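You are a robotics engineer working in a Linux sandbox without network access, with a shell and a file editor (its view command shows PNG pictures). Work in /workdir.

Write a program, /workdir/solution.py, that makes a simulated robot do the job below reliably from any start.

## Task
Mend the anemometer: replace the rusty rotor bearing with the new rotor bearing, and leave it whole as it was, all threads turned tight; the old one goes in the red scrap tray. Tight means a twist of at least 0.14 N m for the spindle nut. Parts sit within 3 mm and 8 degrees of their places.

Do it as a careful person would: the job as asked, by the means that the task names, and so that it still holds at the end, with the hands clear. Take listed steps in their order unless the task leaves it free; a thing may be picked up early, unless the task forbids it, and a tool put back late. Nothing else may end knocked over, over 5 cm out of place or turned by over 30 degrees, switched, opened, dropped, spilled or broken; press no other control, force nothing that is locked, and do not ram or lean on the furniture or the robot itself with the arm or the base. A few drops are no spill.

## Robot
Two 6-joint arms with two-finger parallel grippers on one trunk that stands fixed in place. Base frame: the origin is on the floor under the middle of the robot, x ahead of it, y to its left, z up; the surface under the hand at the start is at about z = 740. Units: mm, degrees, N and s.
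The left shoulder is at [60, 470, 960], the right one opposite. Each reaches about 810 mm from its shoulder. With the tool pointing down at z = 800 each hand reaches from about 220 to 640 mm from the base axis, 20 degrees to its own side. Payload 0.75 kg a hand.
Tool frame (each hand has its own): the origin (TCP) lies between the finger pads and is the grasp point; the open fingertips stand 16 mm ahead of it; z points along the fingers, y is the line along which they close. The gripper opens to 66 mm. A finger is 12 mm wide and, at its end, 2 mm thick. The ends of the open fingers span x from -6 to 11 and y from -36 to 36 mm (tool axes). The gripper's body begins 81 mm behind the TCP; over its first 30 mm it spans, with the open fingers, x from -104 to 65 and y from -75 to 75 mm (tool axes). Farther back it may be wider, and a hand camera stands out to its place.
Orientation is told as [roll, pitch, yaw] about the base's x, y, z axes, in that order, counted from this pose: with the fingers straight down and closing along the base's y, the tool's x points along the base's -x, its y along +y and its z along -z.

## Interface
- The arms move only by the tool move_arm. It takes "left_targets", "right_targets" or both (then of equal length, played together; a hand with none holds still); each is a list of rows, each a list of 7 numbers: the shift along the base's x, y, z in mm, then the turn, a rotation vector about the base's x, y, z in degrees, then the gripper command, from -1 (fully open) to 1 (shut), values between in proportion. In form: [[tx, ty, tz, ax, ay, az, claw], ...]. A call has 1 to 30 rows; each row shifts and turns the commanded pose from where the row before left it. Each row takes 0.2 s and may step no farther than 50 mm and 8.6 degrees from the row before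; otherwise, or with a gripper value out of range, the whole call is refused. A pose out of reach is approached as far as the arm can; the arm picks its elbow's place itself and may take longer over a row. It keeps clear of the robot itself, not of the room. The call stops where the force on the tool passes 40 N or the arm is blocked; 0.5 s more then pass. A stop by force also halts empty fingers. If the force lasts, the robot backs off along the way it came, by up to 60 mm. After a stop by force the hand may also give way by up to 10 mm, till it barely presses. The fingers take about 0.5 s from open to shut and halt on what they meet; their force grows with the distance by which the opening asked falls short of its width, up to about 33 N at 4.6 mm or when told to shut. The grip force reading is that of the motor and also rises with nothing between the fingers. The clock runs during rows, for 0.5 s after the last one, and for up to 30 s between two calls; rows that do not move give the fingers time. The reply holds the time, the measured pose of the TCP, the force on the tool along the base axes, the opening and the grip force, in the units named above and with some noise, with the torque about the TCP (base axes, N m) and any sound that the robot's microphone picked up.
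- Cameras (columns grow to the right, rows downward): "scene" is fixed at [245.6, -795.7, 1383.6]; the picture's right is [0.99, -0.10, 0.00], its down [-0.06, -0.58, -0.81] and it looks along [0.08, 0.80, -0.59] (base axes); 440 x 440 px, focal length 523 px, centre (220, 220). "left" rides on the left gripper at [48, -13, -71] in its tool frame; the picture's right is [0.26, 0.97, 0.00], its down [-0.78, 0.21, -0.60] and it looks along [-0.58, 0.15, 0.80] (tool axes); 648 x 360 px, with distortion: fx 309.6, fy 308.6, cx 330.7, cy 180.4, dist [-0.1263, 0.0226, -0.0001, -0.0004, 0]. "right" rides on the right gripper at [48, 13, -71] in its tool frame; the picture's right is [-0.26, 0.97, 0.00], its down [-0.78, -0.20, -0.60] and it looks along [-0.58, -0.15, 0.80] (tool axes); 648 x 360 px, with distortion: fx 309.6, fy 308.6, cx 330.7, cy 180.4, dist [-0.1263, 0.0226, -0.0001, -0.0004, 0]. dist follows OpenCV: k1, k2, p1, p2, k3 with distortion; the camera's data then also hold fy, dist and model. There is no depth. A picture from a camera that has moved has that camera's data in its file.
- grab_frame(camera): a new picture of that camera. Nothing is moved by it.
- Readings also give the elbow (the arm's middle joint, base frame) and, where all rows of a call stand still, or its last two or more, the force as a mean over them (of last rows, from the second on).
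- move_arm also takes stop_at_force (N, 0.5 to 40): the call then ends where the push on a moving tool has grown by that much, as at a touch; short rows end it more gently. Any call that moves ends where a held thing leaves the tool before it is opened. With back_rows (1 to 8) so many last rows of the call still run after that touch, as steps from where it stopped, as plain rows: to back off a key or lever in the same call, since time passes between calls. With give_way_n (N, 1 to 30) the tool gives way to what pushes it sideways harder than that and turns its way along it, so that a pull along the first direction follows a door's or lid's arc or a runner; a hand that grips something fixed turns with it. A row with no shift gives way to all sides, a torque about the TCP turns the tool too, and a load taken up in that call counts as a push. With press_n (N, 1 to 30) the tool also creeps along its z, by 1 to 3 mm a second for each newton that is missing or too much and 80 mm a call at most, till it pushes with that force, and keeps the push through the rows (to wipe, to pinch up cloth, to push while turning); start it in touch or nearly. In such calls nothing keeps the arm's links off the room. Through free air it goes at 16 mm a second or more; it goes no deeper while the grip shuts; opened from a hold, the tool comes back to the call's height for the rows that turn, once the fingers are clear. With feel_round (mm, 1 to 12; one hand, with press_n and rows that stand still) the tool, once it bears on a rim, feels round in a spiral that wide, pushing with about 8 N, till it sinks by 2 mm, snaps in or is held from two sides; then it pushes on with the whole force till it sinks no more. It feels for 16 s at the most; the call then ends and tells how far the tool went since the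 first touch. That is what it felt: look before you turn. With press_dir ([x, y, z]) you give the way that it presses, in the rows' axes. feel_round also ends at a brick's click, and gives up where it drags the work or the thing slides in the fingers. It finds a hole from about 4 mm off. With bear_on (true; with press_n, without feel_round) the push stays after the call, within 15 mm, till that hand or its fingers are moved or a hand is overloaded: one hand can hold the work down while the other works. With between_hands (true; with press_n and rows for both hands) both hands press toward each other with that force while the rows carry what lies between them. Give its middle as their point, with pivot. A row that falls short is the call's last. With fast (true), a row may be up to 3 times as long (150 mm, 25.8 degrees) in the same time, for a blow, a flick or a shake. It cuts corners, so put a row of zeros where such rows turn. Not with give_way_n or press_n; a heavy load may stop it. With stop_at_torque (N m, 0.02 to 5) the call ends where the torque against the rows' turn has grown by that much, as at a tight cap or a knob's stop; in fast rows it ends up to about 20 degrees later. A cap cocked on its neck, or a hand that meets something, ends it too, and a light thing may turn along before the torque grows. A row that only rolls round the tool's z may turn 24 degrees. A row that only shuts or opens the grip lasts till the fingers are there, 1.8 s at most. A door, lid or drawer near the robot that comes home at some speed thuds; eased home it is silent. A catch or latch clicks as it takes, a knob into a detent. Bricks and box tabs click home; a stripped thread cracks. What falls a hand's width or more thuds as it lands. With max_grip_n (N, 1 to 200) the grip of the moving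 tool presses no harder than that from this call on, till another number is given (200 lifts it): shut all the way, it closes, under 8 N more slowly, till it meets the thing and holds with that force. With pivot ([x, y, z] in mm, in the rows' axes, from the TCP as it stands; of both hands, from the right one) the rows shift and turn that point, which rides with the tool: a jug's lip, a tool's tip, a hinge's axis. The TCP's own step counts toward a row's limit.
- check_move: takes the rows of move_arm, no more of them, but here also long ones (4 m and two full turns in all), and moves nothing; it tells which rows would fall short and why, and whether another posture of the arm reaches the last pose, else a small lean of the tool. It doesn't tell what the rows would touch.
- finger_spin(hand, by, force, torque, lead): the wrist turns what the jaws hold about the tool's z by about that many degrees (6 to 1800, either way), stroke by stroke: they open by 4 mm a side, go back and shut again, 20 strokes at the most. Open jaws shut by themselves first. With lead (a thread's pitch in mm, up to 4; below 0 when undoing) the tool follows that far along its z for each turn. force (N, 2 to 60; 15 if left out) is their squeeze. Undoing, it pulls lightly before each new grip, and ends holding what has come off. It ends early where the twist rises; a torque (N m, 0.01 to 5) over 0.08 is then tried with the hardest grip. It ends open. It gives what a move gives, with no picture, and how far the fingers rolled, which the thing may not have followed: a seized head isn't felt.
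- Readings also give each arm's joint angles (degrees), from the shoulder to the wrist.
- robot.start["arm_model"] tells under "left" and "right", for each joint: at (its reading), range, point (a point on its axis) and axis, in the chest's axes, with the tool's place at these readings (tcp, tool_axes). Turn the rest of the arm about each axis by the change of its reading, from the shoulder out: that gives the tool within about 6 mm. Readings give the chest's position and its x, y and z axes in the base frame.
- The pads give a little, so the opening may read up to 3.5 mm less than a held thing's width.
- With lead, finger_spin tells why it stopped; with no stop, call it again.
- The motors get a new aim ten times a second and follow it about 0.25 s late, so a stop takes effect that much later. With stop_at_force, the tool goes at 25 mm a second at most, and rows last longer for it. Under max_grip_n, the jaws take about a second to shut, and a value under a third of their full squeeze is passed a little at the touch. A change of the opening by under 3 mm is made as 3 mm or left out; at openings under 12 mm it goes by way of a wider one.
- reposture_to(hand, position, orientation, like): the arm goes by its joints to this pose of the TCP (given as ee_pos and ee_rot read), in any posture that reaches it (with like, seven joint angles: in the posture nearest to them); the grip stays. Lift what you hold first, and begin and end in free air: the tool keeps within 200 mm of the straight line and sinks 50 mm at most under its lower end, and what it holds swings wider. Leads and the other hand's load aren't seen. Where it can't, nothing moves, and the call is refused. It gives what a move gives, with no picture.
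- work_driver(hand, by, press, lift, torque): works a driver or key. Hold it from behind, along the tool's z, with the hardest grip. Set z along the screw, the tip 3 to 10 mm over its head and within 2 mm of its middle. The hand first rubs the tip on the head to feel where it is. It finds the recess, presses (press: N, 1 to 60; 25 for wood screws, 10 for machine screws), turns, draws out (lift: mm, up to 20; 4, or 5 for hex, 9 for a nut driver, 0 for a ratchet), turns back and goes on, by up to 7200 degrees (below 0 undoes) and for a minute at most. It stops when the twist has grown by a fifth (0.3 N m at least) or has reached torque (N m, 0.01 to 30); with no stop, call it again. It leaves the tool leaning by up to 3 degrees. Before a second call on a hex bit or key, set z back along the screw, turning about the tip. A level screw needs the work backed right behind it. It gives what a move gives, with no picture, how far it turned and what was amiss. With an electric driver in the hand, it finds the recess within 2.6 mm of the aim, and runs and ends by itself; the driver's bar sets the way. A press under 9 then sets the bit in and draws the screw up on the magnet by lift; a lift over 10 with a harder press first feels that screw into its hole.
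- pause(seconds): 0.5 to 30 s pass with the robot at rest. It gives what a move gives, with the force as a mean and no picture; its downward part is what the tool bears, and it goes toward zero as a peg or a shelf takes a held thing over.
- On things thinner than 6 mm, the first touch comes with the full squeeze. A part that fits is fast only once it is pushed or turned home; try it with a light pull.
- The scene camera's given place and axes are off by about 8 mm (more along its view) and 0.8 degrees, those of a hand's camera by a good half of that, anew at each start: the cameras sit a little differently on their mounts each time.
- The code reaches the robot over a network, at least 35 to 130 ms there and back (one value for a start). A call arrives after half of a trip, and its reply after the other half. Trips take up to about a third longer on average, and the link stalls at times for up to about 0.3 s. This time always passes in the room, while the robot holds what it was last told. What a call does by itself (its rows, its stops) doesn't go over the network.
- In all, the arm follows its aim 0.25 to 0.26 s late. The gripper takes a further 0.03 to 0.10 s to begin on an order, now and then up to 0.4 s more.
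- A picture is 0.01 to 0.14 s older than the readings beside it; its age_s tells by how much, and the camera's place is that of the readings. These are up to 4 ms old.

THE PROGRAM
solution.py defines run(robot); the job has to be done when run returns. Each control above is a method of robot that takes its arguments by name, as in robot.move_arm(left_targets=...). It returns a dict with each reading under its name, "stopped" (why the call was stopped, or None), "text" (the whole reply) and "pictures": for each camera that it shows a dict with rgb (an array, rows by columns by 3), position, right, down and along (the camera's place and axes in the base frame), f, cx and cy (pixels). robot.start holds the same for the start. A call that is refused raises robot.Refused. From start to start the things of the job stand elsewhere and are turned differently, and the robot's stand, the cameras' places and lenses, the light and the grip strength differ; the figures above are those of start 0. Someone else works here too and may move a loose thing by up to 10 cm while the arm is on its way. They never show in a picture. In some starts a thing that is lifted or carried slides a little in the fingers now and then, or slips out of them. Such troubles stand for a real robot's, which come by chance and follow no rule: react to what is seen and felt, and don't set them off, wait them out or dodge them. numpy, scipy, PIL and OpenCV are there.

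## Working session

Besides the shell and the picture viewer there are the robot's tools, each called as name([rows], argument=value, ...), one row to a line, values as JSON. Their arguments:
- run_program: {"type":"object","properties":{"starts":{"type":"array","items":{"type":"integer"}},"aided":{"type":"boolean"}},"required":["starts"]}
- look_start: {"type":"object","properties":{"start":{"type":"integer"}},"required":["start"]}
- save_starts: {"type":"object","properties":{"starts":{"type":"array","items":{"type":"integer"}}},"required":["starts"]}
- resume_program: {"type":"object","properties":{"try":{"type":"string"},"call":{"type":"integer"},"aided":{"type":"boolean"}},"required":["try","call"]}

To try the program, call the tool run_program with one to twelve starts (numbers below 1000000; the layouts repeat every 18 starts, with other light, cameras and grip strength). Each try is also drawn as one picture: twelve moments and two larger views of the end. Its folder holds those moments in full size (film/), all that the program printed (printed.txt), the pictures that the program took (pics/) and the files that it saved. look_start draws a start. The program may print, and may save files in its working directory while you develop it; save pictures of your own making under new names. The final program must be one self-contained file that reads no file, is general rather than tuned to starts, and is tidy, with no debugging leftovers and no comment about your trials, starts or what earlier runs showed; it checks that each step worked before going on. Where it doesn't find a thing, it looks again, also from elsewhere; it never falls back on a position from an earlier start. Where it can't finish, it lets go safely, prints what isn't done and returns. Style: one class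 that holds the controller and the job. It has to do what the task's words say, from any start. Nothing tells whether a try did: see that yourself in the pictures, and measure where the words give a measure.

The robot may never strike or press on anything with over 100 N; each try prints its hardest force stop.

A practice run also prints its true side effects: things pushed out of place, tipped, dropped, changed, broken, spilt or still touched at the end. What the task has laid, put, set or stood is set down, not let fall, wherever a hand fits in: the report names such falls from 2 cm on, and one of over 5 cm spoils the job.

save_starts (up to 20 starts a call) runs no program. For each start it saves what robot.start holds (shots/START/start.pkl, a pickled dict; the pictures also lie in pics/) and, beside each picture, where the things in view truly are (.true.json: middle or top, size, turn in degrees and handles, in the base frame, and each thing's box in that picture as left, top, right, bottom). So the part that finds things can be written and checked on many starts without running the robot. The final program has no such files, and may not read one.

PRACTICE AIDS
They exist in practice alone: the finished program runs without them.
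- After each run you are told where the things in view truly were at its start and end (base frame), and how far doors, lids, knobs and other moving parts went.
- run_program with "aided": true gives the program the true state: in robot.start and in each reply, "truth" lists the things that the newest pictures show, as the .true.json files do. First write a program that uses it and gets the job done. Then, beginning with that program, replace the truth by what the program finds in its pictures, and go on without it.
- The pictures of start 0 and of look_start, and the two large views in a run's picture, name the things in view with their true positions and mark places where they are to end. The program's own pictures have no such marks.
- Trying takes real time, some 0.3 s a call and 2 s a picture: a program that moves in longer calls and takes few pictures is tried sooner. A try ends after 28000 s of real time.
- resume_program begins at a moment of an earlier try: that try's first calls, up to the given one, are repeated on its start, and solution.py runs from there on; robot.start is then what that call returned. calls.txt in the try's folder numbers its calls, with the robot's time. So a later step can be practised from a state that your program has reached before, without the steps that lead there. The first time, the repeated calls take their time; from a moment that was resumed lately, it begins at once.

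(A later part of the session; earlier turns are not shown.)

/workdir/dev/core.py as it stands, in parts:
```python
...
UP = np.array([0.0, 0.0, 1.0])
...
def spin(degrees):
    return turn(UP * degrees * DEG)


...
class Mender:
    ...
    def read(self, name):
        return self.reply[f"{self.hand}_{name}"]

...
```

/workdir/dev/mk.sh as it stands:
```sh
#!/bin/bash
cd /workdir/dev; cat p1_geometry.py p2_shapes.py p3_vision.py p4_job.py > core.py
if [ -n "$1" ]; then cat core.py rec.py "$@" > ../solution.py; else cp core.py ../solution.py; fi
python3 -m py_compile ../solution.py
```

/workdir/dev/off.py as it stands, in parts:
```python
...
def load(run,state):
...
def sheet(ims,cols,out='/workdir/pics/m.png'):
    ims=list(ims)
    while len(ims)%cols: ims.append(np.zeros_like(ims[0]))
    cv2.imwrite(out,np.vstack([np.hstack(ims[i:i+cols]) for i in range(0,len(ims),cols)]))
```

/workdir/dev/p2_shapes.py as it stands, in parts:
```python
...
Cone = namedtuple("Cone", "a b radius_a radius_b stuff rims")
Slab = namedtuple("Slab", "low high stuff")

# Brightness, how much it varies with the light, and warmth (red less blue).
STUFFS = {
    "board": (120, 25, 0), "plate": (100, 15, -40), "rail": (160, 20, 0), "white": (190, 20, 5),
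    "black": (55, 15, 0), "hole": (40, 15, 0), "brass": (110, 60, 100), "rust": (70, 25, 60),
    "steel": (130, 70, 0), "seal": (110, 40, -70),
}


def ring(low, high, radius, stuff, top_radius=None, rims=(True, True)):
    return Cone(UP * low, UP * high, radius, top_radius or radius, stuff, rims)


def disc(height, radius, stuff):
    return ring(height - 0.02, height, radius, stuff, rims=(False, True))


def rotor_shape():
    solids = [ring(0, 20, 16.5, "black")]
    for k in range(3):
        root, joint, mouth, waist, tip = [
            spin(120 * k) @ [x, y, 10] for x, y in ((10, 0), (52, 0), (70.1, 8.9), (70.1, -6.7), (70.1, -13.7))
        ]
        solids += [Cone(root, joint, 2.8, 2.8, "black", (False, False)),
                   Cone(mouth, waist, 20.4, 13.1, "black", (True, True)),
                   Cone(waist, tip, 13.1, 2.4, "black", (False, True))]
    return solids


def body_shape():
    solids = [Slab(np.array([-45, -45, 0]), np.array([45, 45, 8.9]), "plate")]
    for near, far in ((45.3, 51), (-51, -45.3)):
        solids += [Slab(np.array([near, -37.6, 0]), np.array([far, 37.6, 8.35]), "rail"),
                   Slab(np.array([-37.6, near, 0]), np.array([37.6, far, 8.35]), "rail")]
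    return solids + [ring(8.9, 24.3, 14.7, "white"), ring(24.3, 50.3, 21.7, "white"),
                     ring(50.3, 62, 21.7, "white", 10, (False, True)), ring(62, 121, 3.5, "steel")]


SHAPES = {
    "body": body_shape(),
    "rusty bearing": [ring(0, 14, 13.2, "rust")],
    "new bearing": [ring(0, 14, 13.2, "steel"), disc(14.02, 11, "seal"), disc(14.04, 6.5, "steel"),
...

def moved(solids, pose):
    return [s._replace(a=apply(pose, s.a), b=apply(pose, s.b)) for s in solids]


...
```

```bash
cd /workdir/dev; cat rec.py ex.py off.py dbg.sh mont.py t16.py; ls ../runs; ls ../shots/0 ../shots/0/pics
```

```text
import pickle, os, time, traceback
np.set_printoptions(precision=2,suppress=True,linewidth=170)
U=np.array([1,1,1,57.3,57.3,57.3])
_LOG=[]
def L(*a):
    _LOG.append(' '.join(str(round(x,2)) if isinstance(x,(float,np.floating)) else str(x) for x in a))
class Rec:
    def __init__(s,robot):
        s._r=robot; s.start=robot.start; s.Refused=robot.Refused; s.log=[('start',{},s._strip(robot.start))]
    def _strip(s,r):
        o={k:v for k,v in r.items() if k!='pictures'}
        o['pictures']={c:{k:(cv2.imencode('.png',v[...,::-1])[1] if k=='rgb' else v) for k,v in p.items()} for c,p in r.get('pictures',{}).items()}
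        return o
    def __getattr__(s,n):
        def f(**kw):
            r=getattr(s._r,n)(**kw); s.log.append((n,kw,s._strip(r)))
            if r.get('stopped'): L('  #%d'%(len(s.log)-1),n,'STOPPED',r['stopped'])
            return r
        return f
    def save(s):
        pickle.dump(s.log,open('log.pkl','wb')); open('dbg.txt','w').write('\n'.join(_LOG)+'\n')
def truth(r,name):
    for t in r.get('truth',[]):
        if t['name']==name: return t
def keep(m,tag):
    d={k:v for k,v in vars(m).items() if k not in('robot','reply')}
    pickle.dump(d,open('state_%s.pkl'%tag,'wb')); L('KEEP',tag,'call',len(m.robot.log)-1)
def restore(robot,path):
    m=Mender.__new__(Mender); vars(m).update(pickle.load(open(path,'rb'))); m.robot=robot; m.reply=robot.start
    if 'right_ee_pos' not in m.reply: m.reply=robot.pause(seconds=0.5)
    return m
def run(robot):
    robot=Rec(robot)
    try: job(robot)
    except Exception: L(traceback.format_exc()); print(traceback.format_exc()[-600:])
    finally: robot.save()
def begin(robot):
    m=Mender(robot); b=truth(robot.start,'anemometer body')
    m.body=frame(spin(b['yaw']),[b['centre'][0],b['centre'][1],750])
    hand='right' if b['centre'][1]<0 else 'left'
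    m.use('left' if hand=='right' else 'right'); m.go(tool_pose([280,380*m.side,1080],0))
    m.use(hand); m.calibrate(); return m
def tr(m,*names):
    r=m.robot.grab_frame(camera='scene')
    for t in r.get('truth',[]):
        if any(n in t['name'] for n in names): L('   T',t['name'],t.get('centre'),'yaw',t.get('yaw'),'tilt',t.get('tilt'),t.get('foot_top_z'))
def st(m,tag):
    t=m.tool(); L(tag,'#%d'%(len(m.robot.log)-1),'t',m.reply['time_s'],'tool-body',t[:3,3]-m.body[:3,3],'z',-t[:2,2]*57.3,'yaw',bearing_of(-t[:3,0]),'F',np.array(m.read('force')),'T',np.array(m.read('torque')),'w',m.read('gripper_width'),'g',m.read('finger_force'))
def lag(m): return offset(m.read_pose(m.reply),m.aim)*U
def yaw_of(m): return bearing_of(-m.tool()[:3,0])
def mark(m,tag): m.call('pause',seconds=0.5); keep(m,tag)
def at(place,yaw,P): return tool_pose(place,yaw)@frame(None,-P)
def slide(m,goal,P,step=8,log=None):
    F=[]
    for k in range(30):
        dz=m.miss(goal,P)[2]
        if abs(dz)<2.5: break
        m.go(shifted(goal,UP*(np.clip(dz,-step,step)-dz)),pace=4)
        F.append((*np.round(-m.miss(goal,P)[:3],1),m.read('force')[2]))
        if m.read('force')[2]<-9: L('HELD',np.array(F).tolist()); tr(m,*log); raise RuntimeError('held')
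    L('  slide',np.array(F).tolist()); tr(m,*log)
def park(m,spot,yaw,P,h):
    """h: height of P above the part's underside"""
    top=m.tool()[2,3]+5
    m.go(at([*spot,top],yaw,P),at([*spot,m.body[2,3]+h+25],yaw,P)); m.settle(at([*spot,m.body[2,3]+h+12],yaw,P),P,across=3,height=3,tilt=1); m.look()
    F=[]
    for k in range(8):
        m.play([np.r_[0,0,-2,0,0,0]]*2); F.append((round(m.tool()[2,3]-m.body[2,3]-h,1),m.read('force')[2]))
        if m.read('force')[2]>5.5: break
    L('  lower',np.array(F).tolist())
    m.set_opening(m.read('gripper_width')+12); m.go(shifted(m.tool(),UP*40),pace=10); m.look(); m.go(at([*spot,top],yaw,P))
"""offline helpers: rebuild views from a run's log with a kept state"""
import pickle,sys
import core
from core import *
core.L=lambda *a:None
np.set_printoptions(precision=2,suppress=True,linewidth=190)
U=np.array([1,1,1,57.3,57.3,57.3])
def dec(p): return {**p,'rgb':cv2.imdecode(p['rgb'],1)[...,::-1]}
def load(run,state):
    log=pickle.load(open('/workdir/runs/%s/log.pkl'%run,'rb'))
    m=Mender.__new__(Mender); vars(m).update(pickle.load(open('/workdir/runs/%s.pkl'%state,'rb')))
    views=[]
    for i,(n,kw,r) in enumerate(log):
        if m.hand+'_ee_pos' in r: m.reply=r
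        if n=='grab_frame' and kw['camera']==m.hand:
            v=make_view(dec(r['pictures'][m.hand])); v.joints,v.opening=m.joints(),m.read('gripper_width'); v.i=i; v.raw=dec(r['pictures'][m.hand])['rgb']; v.truth=r.get('truth')
            views.append(m.placed(v))
    return m,views
def overlay(view,items,box=None,scale=3):
    im=cv2.resize(np.ascontiguousarray(view.raw[...,::-1]),None,fx=scale,fy=scale,interpolation=cv2.INTER_CUBIC)
    allp=[]
    for k,(shape,pose) in enumerate(items):
        e=edges_for(view,shape,pose,1.0); px=pixels_of(view,apply(pose,e.points)); ok=in_sight(view,px); allp.append(px[ok])
        for p in px[ok]: cv2.circle(im,tuple(np.int32((p+0.5)*scale-0.5+0.5)),1,[(0,255,0),(255,0,255),(0,255,255)][k%3],-1)
    if box:
        c=np.vstack(allp[:1]).mean(0)*scale; w,h=box; x=int(np.clip(c[0]-w/2,0,im.shape[1]-w)); y=int(np.clip(c[1]-h/2,0,im.shape[0]-h)); im=im[y:y+h,x:x+w]
    return im
def sheet(ims,cols,out='/workdir/pics/m.png'):
    ims=list(ims)
    while len(ims)%cols: ims.append(np.zeros_like(ims[0]))
    cv2.imwrite(out,np.vstack([np.hstack(ims[i:i+cols]) for i in range(0,len(ims),cols)]))
#!/bin/bash
cd /workdir/runs; d=${1:-$(ls -d 0* 1* 2>/dev/null| tail -1)}; echo $d; cut -c1-${W:-330} $d/dbg.txt | grep -v '^cal' | sed 's/ t [0-9.]* tool-body//; s/anemometer //'
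import sys,cv2,numpy as np,glob,os
def mont(files,out,cols=2,scale=1.0):
    ims=[]
    for f in files:
        im=cv2.imread(f)
        if im.shape[:2]!=(360,648):
            h,w=im.shape[:2]; s=min(360/h,648/w); im2=cv2.resize(im,(int(w*s),int(h*s)),interpolation=cv2.INTER_AREA); im=np.zeros((360,648,3),np.uint8); im[:im2.shape[0],:im2.shape[1]]=im2
        im=cv2.resize(im,None,fx=scale,fy=scale,interpolation=cv2.INTER_CUBIC if scale>1 else cv2.INTER_AREA)
        cv2.putText(im,'/'.join(f.split('/')[-3:]).replace('/pics',''),(4,14),0,0.45,(0,255,255),1)
        ims.append(im)
    while len(ims)%cols: ims.append(np.zeros_like(ims[0]))
    cv2.imwrite(out,np.vstack([np.hstack(ims[i:i+cols]) for i in range(0,len(ims),cols)]))
if __name__=='__main__':
    mont(sys.argv[4:],sys.argv[1],int(sys.argv[2]),float(sys.argv[3]))
import json,glob,numpy as np,pickle
LAY={}
for s in range(18):
    T={}
    for f in glob.glob('/workdir/shots/%d/pics/*.true.json'%s):
        for t in json.load(open(f))['things']: T[t['name']]=t
    LAY[s]=T
    b=T['anemometer body']; c=np.array(b['centre'][:2]); a=np.radians(b['yaw']+90); R=np.array([[np.cos(a),np.sin(a)],[-np.sin(a),np.cos(a)]])
    sh=np.array([60,470*np.sign(c[1])])
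    def d(n):
        t=T.get(n)
        return '-' if not t else '%s y%d r%d'%(np.int32(R@(np.array(t['centre'][:2])-c)),t['yaw']-b['yaw'],np.linalg.norm(t['centre'][:2]-sh))
    print(s,c,'tray',d('scrap tray'),'| brg',d('new rotor bearing'),'| leaf',d('anemometer leaflet'))
pickle.dump(LAY,open('lay.pkl','wb'))
002_start0
003_start0
003_start3
004_start0
004_start3
005_start3
006_start14
006_start3
007_start3
008_start3
009_start3
010_start3
011_start3
012_start3
013_start3
014_start3
015_start3
016_start3
017_start3
018_start3
019_start3
../shots/0:
pics
start.pkl

../shots/0/pics:
000_left.json
000_left.png
000_left.true.json
000_right.json
000_right.png
000_right.true.json
000_scene.json
000_scene.png
000_scene.true.json
```

```bash
cd /workdir/dev; python3 t16.py; python3 -c "
import json
print(json.dumps(json.load(open('/workdir/shots/3/pics/000_scene.true.json')))[:3500])"; python3 mont.py /workdir/pics/m.png 3 0.8 ../shots/3/pics/000_scene.png ../shots/3/pics/000_right.png ../shots/3/pics/000_left.png ../shots/14/pics/000_scene.png ../shots/14/pics/000_right.png ../shots/14/pics/000_left.png; cat t14.py t15.py
```

```text
0 [350. -60.] tray [  40 -260] y0 r362 | brg [ -23 -130] y45 r386 | leaf [278  -5] y9 r697
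1 [400. -60.] tray [  40 -260] y0 r408 | brg [-111 -140] y-11 r354 | leaf [266   8] y5 r736
2 [450. -60.] tray [ -34 -175] y54 r426 | brg [17 82] y102 r638 | leaf [314 -42] y-16 r794
3 [450. -60.] tray [  22 -177] y-4 r473 | brg [-109 -109] y159 r411 | leaf [248 -95] y0 r711
4 [450. -60.] tray [  40 -260] y0 r455 | brg [-124 -126] y255 r389 | leaf [ 276 -128] y6 r723
5 [400. -60.] tray [  40 -260] y0 r408 | brg [  65 -105] y254 r507 | leaf -
6 [ 400. -110.] tray [  37 -168] y21 r423 | brg [-114 -136] y-12 r318 | leaf [ 280 -105] y-6 r670
7 [450. -60.] tray [ -33 -241] y-70 r394 | brg [-127 -130] y202 r384 | leaf -
8 [450. -60.] tray [   9 -166] y-3 r467 | brg [-144 -152] y-74 r356 | leaf -
9 [450. -60.] tray [  13 -187] y186 r460 | brg [ -87 -112] y36 r424 | leaf -
10 [450. -60.] tray [  40 -260] y0 r455 | brg [ -93 -157] y234 r390 | leaf -
11 [450. -60.] tray [  40 -260] y0 r455 | brg [-140 -113] y113 r388 | leaf [266 107] y-3 r835
12 [450. -60.] tray [ -76 -191] y-79 r382 | brg [  35 -124] y146 r512 | leaf -
13 [450. -60.] tray [ -59 -234] y41 r374 | brg [ -91 -118] y-34 r417 | leaf -
14 [431. 276.] tray [-146 -184] y-86 r584 | brg [ -11 -145] y-23 r556 | leaf -
15 [400. -60.] tray [  40 -260] y0 r408 | brg [ -19 -134] y38 r423 | leaf [277 -72] y6 r703
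16 [ 350. -110.] tray [ -26 -213] y66 r302 | brg [28 94] y-9 r554 | leaf [305  17] y12 r704
17 [400. -60.] tray [ -48 -200] y94 r359 | brg [ -75 -105] y258 r404 | leaf [281  90] y9 r797
{"time_s": 0.0, "things": [{"name": "new rotor bearing", "centre": [341.0, -169.0, 757.0], "size": [27.0, 27.0, 14.0], "yaw": 69.0, "tilt": 0, "foot_top_z": [750.0, 764.0], "box": [243, 247, 260, 265]}, {"name": "cup rotor", "centre": [447.0, -79.0, 836.0], "size": [144.0, 160.0, 42.0], "yaw": -90.0, "tilt": 0, "foot_top_z": [815.0, 857.0], "box": [95, 191, 200, 290]}, {"name": "rain cowl", "centre": [450.0, -60.0, 853.0], "size": [37.0, 37.0, 14.0], "yaw": -90.0, "tilt": 0, "foot_top_z": [846.0, 860.0], "box": [138, 217, 164, 243]}, {"name": "spindle nut", "centre": [450.0, -60.0, 870.0], "size": [26.0, 26.0, 20.0], "yaw": -90.0, "tilt": 0, "foot_top_z": [860.0, 880.0], "box": [139, 215, 160, 236]}, {"name": "rusty rotor bearing", "centre": [450.0, -60.0, 819.0], "size": [27.0, 27.0, 14.0], "yaw": -90.0, "tilt": 0, "foot_top_z": [812.0, 826.0]}, {"name": "red scrap tray inside", "top": [472.0, -237.0, 754.0], "size": [98.0, 78.0], "yaw": -94.0}, {"name": "scrap tray", "centre": [472.0, -237.0, 764.0], "size": [110.0, 90.0, 28.0], "yaw": -94.0, "tilt": 0, "foot_top_z": [750.0, 778.0], "box": [195, 132, 273, 209]}, {"name": "anemometer body", "centre": [450.0, -60.0, 811.0], "size": [90.0, 90.0, 121.0], "yaw": -90.0, "tilt": 0, "foot_top_z": [750.0, 871.0], "box": [120, 208, 196, 277]}, {"name": "anemometer kit board", "centre": [420.0, -60.0, 749.0], "size": [720.0, 320.0, 18.0], "yaw": -90.0, "tilt": 0, "foot_top_z": [740.0, 757.0], "box": [0, 70, 398, 440]}, {"name": "anemometer leaflet", "centre": [698.0, -155.0, 873.0], "size": [420.0, 193.0, 265.0], "yaw": -90.0, "tilt": 0, "foot_top_z":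 [740.0, 1005.0], "box": [0, 0, 236, 216]}]}
from off import *
P=dict(plate=45,pz=8.9,rin=45.3,rout=51,rl=37.6,rz=8.35,nr=14.7,dz0=24.3,dr=21.7,dz1=50.3,cr=10,sr=3.7,sz=110,tr=3.9,tz=119,top=2.9,
 br=13.2,b1=10.8,b2=6.6,b3=4.5,hr=16.5,h3=4.5,wr=18.9,wz=8.7,wt=10,w3=4.5,kr=7.9,kz=9.3,kh=13.7,k3=4,
 ar=2.8,az=10,ux=70.1,uy0=8.9,uy1=-6.7,uy2=-13.7,u0=20.4,u1=13.1,u2=2.4)
STUFFS.update(gum=(70,20,0),shaft=(90,50,0))
def shapes(p):
    p=SimpleNamespace(**p); S={}
    b=[Slab(np.array([-p.plate,-p.plate,0]),np.array([p.plate,p.plate,p.pz]),"plate")]
    for near,far in ((p.rin,p.rout),(-p.rout,-p.rin)):
        b+=[Slab(np.array([near,-p.rl,0]),np.array([far,p.rl,p.rz]),"rail"),Slab(np.array([-p.rl,near,0]),np.array([p.rl,far,p.rz]),"rail")]
    S['body']=b+[ring(p.pz,p.dz0,p.nr,'white'),ring(p.dz0,p.dz1,p.dr,'white'),ring(p.dz1,62,p.dr,'white',p.cr,(False,True)),ring(62,p.sz,p.sr,'shaft',rims=(True,False)),ring(p.sz,p.tz,p.tr,'steel',rims=(True,False)),ring(p.tz,121,p.tr,'steel',p.top,(False,True))]
    S['rusty bearing']=[ring(0,14,p.br,'rust'),disc(14.02,p.b1,'gum'),disc(14.04,p.b2,'rust'),disc(14.06,p.b3,'hole')]
    r=[ring(0,20,p.hr,'black'),disc(20.02,p.h3,'hole')]
    for k in range(3):
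        root,joint,mouth,waist,tip=[spin(120*k)@[x,y,p.az] for x,y in((10,0),(52,0),(p.ux,p.uy0),(p.ux,p.uy1),(p.ux,p.uy2))]
        r+=[Cone(root,joint,p.ar,p.ar,'black',(False,False)),Cone(mouth,waist,p.u0,p.u1,'black',(True,True)),Cone(waist,tip,p.u1,p.u2,'black',(False,True))]
    S['rotor']=r
    S['cowl']=[ring(0,p.wz,p.wr,'white'),ring(p.wz,14,p.wr,'white',p.wt,(False,True)),disc(14.02,p.w3,'hole')]
    S['nut']=[ring(0,p.kz,p.kr,'brass'),ring(p.kz,20,p.kh,'brass'),disc(20.02,p.k3,'hole')]
    return S
def asm(S,stack,yaw=0):
    return S['body']+[s for n in stack for s in moved(S[n],frame(spin(yaw),UP*SEATS[n]))]
if __name__=='__main__':
    m,V=load('015_start3','015_start3/state_brg')
    print([(k,v.i,v.opening) for k,v in enumerate(V)])
    S=shapes(P); ims=[]
    R=['rusty bearing']
    for k,stack in ((4,R+['rotor','cowl']),(5,R+['rotor','cowl']),(10,R+['rotor']),(11,R+['rotor']),(16,R),(17,R)):
        f=fit(V[k],asm(S,stack),m.body,beliefs(5,2)); print(k,f.match,offset(f.pose,m.body)*U)
        ims.append(overlay(V[k],[(asm(S,stack),f.pose)],(520,760)))
    sheet(ims,3)
from t14 import *
import t14
STUFFS.update(shade=(170,20,5),matt=(60,15,0),knurl=(100,60,99))
def shapes2(p):
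    S=shapes(p); q=SimpleNamespace(**p)
    S['cowl'][0]=S['cowl'][0]._replace(stuff='shade',rims=(True,True))
    S['body']=[s._replace(stuff='shade') if isinstance(s,Cone) and s.stuff=='white' and s.radius_a==s.radius_b else s for s in S['body']]
    S['rotor'].append(disc(20.01,q.hr,'matt')); S['nut'].append(disc(20.01,q.kh,'knurl'))
    return S
R=['rusty bearing']; data=[]
m,V=load('015_start3','015_start3/state_brg')
for k,stack in ((4,R+['rotor','cowl']),(5,R+['rotor','cowl']),(10,R+['rotor']),(11,R+['rotor']),(16,R),(17,R)): data.append([V[k],stack,m.body])
m,V=load('011_start3','015_start3/state_brg')
for k in range(8): data.append([V[k],R+['rotor','cowl','nut'],m.body])
m,V=load('007_start3','007_start3/state_nut')
for k in (8,9): data.append([V[k],R+['rotor','cowl','nut'],m.body])
p=dict(P); names=[k for k in p if k not in('wt','cr','kr','kz')]+['kz']
for it in range(7):
    S=shapes2(p); H=np.eye(len(names))/2.0**2; g=np.zeros(len(names)); ms=[]
    for d in data:
        v,stack,pose=d; f=fit(v,asm(S,stack),pose,beliefs(5,2),(4,3,2,2) if it==0 else (2,2)); d[2]=pose=f.pose; ms.append(f.match)
        eye=apply(inverse(pose),v.pose[:3,3]); e=visible_edges(asm(S,stack),eye,1.0)
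        px,al,no=lay_out(v,e,pose); dist,found=nearest_edges(v,px,al,no,e.contrast,3 if it<3 else 2); ok=found&in_sight(v,px)
        def pts(pp): return np.vstack([l[0] for s in asm(shapes2(pp),stack) for l in contours(s,eye,1.0)])
        base=pts(p); Jd=[]
        for n in names:
            for h in(1e-3,-1e-3):
                a=pts({**p,n:p[n]+h})
                if len(a)==len(base): break
            Jd.append(((pixels_of(v,apply(pose,a[e.index]))-px)*no).sum(1)/h)
        Jp=[((pixels_of(v,apply(pose@twist(n),e.points))-px)*no).sum(1)/n.max() for n in np.diag([1e-2]*3+[1e-4]*3)]
        w=ok/(1+(dist/0.7)**2); A=np.array(Jd).T; B=np.array(Jp).T
        Hbb=B.T@(B*w[:,None])+beliefs(5,2); Hab=A.T@(B*w[:,None])
        H+=A.T@(A*w[:,None])-Hab@np.linalg.solve(Hbb,Hab.T); g+=A.T@(w*dist)-Hab@np.linalg.solve(Hbb,B.T@(w*dist))
    s=np.linalg.solve(H,g)
    for n,x in zip(names,s): p[n]+=x
    print(it,np.mean(ms))
print({k:round(float(v),2) for k,v in p.items()}); print(np.array(ms))
pickle.dump(p,open('dims.pkl','wb'))
```

View /workdir/pics/m.png

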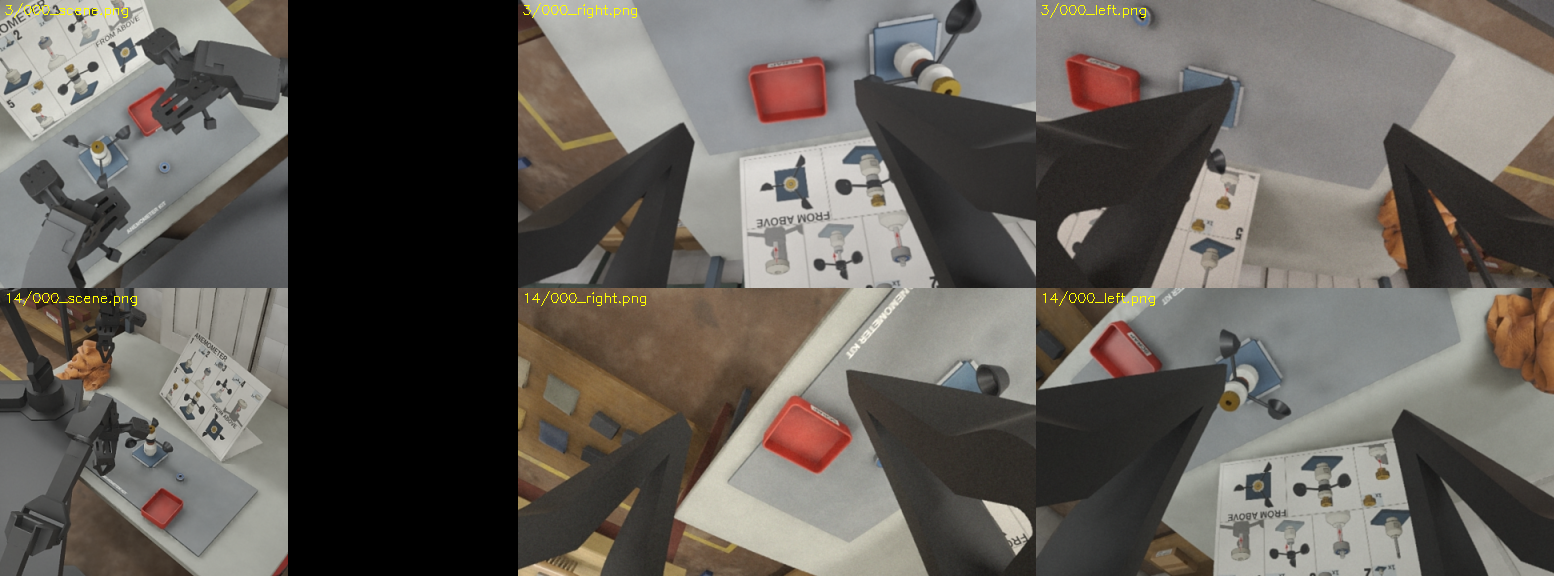

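```bash
cd /workdir/dev; cp p2_shapes.py p2_old.txt; python3 - <<'EOF'
s=open('p2_shapes.py').read()
a=s.index('# Brightness, how much'); b=s.index('def moved(')
new='''# Brightness, how much it varies with the light, and warmth (red less blue).
STUFFS = {
    "board": (120, 25, 0), "plate": (100, 15, -40), "rail": (160, 20, 0), "red": (90, 25, 140),
    "white": (190, 20, 5), "white flank": (170, 20, 5), "black": (55, 15, 0), "black top": (60, 15, 0),
    "brass": (110, 60, 100), "brass top": (100, 60, 99), "rust": (70, 25, 60), "old seal": (70, 20, 0),
    "steel": (130, 70, 0), "shaft": (90, 50, 0), "seal": (110, 40, -70), "hole": (40, 15, 0), "bore": (110, 70, 0),
}


def ring(low, high, radius, stuff, top_radius=None, rims=(True, True)):
    return Cone(UP * low, UP * high, radius, top_radius or radius, stuff, rims)


def face(height, *discs):
    """Discs, given as radius and stuff, painted one over the other on a top face."""
    return [ring(height - 1, height + 0.02 * k, radius, stuff, rims=(False, True))
            for k, (radius, stuff) in enumerate(discs, 1)]


def slab(low, high, stuff):
    return Slab(np.array(low, float), np.array(high, float), stuff)


def rotor_shape():
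    solids = [ring(0, 20, 17, "black")] + face(20, (16.98, "black top"), (4.6, "bore"))
    for k in range(3):
        root, joint, mouth, waist, tip = [
            spin(120 * k) @ [x, y, 9.8] for x, y in ((10, 0), (52, 0), (71.2, 9.05), (71.2, -6.7), (71.2, -13.9))
        ]
        solids += [Cone(root, joint, 2.85, 2.85, "black", (False, False)),
                   Cone(mouth, waist, 20.8, 13.4, "black", (True, True)),
                   Cone(waist, tip, 13.4, 2.2, "black", (False, True))]
    return solids


def body_shape():
    solids = [slab([-45.4, -45.4, 0], [45.4, 45.4, 7.7], "plate")]
    for near, far in ((45.9, 51.6), (-51.6, -45.9)):
        solids += [slab([near, -38, 0], [far, 38, 7.7], "rail"), slab([-38, near, 0], [38, far, 7.7], "rail")]
    return solids + [
        ring(7.7, 23, 14.4, "white flank"), ring(23, 50.3, 22, "white flank"),
        ring(50.3, 62, 22, "white", 10, (False, True)), ring(62, 111.3, 4, "shaft", rims=(True, False)),
        ring(111.3, 119.3, 4, "steel", rims=(True, False)), ring(119.3, 121, 4, "steel", 2.8, (False, True))]


def bearing_shape(metal, seal):
    return [ring(0, 14, 13.7, metal)] + face(14, (11.35, seal), (7.55, metal), (5.1, "hole"))


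SHAPES = {
    "body": body_shape(),
    "tray": [slab([-55, -45, 0], [55, 45, 28], "red"), slab([-55.1, -45.1, 0], [55.1, 45.1, 1], "red")],
    "rusty bearing": bearing_shape("rust", "old seal"),
    "new bearing": bearing_shape("steel", "seal"),
    "rotor": rotor_shape(),
    "cowl": [ring(0, 9, 19.1, "white flank"), ring(9, 14, 19.1, "white", 10, (False, True))] + face(14, (4.6, "bore")),
    "nut": [ring(0, 9.6, 7.9, "brass"), ring(9.6, 20, 14.1, "brass")] + face(20, (14.08, "brass top"), (4.2, "hole")),
}

# Where a part's underside sits on the spindle, its height, its width between the fingers, how far
# above its underside the fingertips take it, and how far above the board its underside rests.
Part = namedtuple("Part", "seat height width fingertips rest")
PARTS = {
    "rusty bearing": Part(62, 14, 27, 3, 0),
    "new bearing": Part(62, 14, 27, 3, 0),
    "rotor": Part(76, 20, 33, 7, 11),
    "cowl": Part(96, 14, 37, 2, 0),
    "nut": Part(110, 20, 26.5, 4, 0),
}
SEATS = {name: part.seat for name, part in PARTS.items()}
SPINDLE_TOP = 121
BOARD_HEIGHT = 750
FINGERTIP = 16.4
FULL_OPENING = 66


'''
open('p2_shapes.py','w').write(s[:a]+new+s[b:])
EOF
./mk.sh; cat > t17.py <<'EOF'
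from off import *
import sys
m,V=load('015_start3','015_start3/state_brg')
print([(k,v.i,v.opening) for k,v in enumerate(V)])
for k in (0,5,7,8,9,13,14,15,17):
    print(k,[(t['name'],t.get('centre')) for t in (V[k].truth or []) if 'anem' not in t['name']])
sheet([cv2.putText(np.ascontiguousarray(v.raw[...,::-1]),str(k),(5,20),0,0.7,(0,255,255),2) for k,v in enumerate(V)][:18],3)
im=cv2.imread('/workdir/pics/m.png'); cv2.imwrite('/workdir/pics/m.png',cv2.resize(im,None,fx=0.7,fy=0.7,interpolation=cv2.INTER_AREA))
EOF
python3 t17.py; python3 - <<'EOF'
import pickle
L=pickle.load(open('/workdir/dev/lay.pkl','rb'))
print([(T['cup rotor']['yaw']-T['anemometer body']['yaw']) for T in L.values()])
print(set(n for T in L.values() for n in T))
EOF
```

```text
[(0, 8, 26.9), (1, 13, 26.9), (2, 17, 26.9), (3, 25, 39.1), (4, 30, 39.1), (5, 41, 50.0), (6, 44, 36.0), (7, 54, 36.0), (8, 59, 36.0), (9, 67, 48.3), (10, 72, 48.3), (11, 82, 45.2), (12, 85, 32.3), (13, 99, 32.3), (14, 104, 32.3), (15, 111, 44.2), (16, 116, 44.2), (17, 128, 40.1), (18, 131, 26.9)]
0 [('new rotor bearing', [341.0, -169.0, 757.0]), ('cup rotor', [447.0, -80.0, 836.0]), ('rain cowl', [450.0, -61.0, 853.0]), ('spindle nut', [450.0, -61.0, 880.0]), ('scrap tray', [472.0, -237.0, 764.0])]
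5 [('cup rotor', [447.0, -80.0, 836.0]), ('rain cowl', [450.0, -61.0, 853.0]), ('spindle nut', [318.0, -72.0, 760.0]), ('red scrap tray inside', None), ('scrap tray', [472.0, -237.0, 764.0])]
7 [('new rotor bearing', [341.0, -169.0, 757.0]), ('cup rotor', [446.0, -80.0, 836.0]), ('rain cowl', [450.0, -58.0, 898.0]), ('spindle nut', [318.0, -72.0, 760.0]), ('scrap tray', [472.0, -237.0, 764.0])]
8 [('new rotor bearing', [341.0, -169.0, 757.0]), ('cup rotor', [446.0, -80.0, 836.0]), ('rain cowl', [314.0, -122.0, 770.0]), ('spindle nut', [318.0, -72.0, 760.0]), ('scrap tray', [472.0, -237.0, 764.0])]
9 [('new rotor bearing', [341.0, -169.0, 757.0]), ('cup rotor', [446.0, -80.0, 836.0]), ('rain cowl', [314.0, -120.0, 757.0]), ('spindle nut', [318.0, -72.0, 760.0]), ('scrap tray', [472.0, -237.0, 764.0])]
13 [('new rotor bearing', [341.0, -169.0, 757.0]), ('cup rotor', [446.0, -79.0, 903.0]), ('rain cowl', [314.0, -120.0, 757.0]), ('spindle nut', [318.0, -72.0, 760.0]), ('rusty rotor bearing', [450.0, -60.0, 819.0]), ('scrap tray', [472.0, -237.0, 764.0])]
14 [('new rotor bearing', [341.0, -169.0, 757.0]), ('cup rotor', [330.0, -315.0, 780.0]), ('rain cowl', [314.0, -120.0, 757.0]), ('spindle nut', [318.0, -72.0, 760.0]), ('scrap tray', [472.0, -237.0, 764.0])]
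15 [('new rotor bearing', [341.0, -169.0, 757.0]), ('cup rotor', [331.0, -313.0, 771.0]), ('rain cowl', [314.0, -120.0, 757.0]), ('spindle nut', [318.0, -72.0, 760.0]), ('scrap tray', [472.0, -237.0, 764.0])]
17 [('new rotor bearing', [341.0, -169.0, 757.0]), ('cup rotor', [331.0, -313.0, 771.0]), ('rain cowl', [314.0, -120.0, 757.0]), ('spindle nut', [318.0, -72.0, 760.0]), ('rusty rotor bearing', [450.0, -60.0, 819.0]), ('red scrap tray inside', None), ('scrap tray', [472.0, -237.0, 764.0])]
[0.0, 0.0, 0.0, 0.0, 0.0, 0.0, 0.0, 0.0, 0.0, 0.0, 0.0, 0.0, 0.0, 0.0, 0.0, 0.0, 0.0, 0.0]
{'anemometer kit board', 'rusty rotor bearing', 'red scrap tray inside', 'anemometer body', 'new rotor bearing', 'rain cowl', 'scrap tray', 'cup rotor', 'anemometer leaflet', 'spindle nut'}
```

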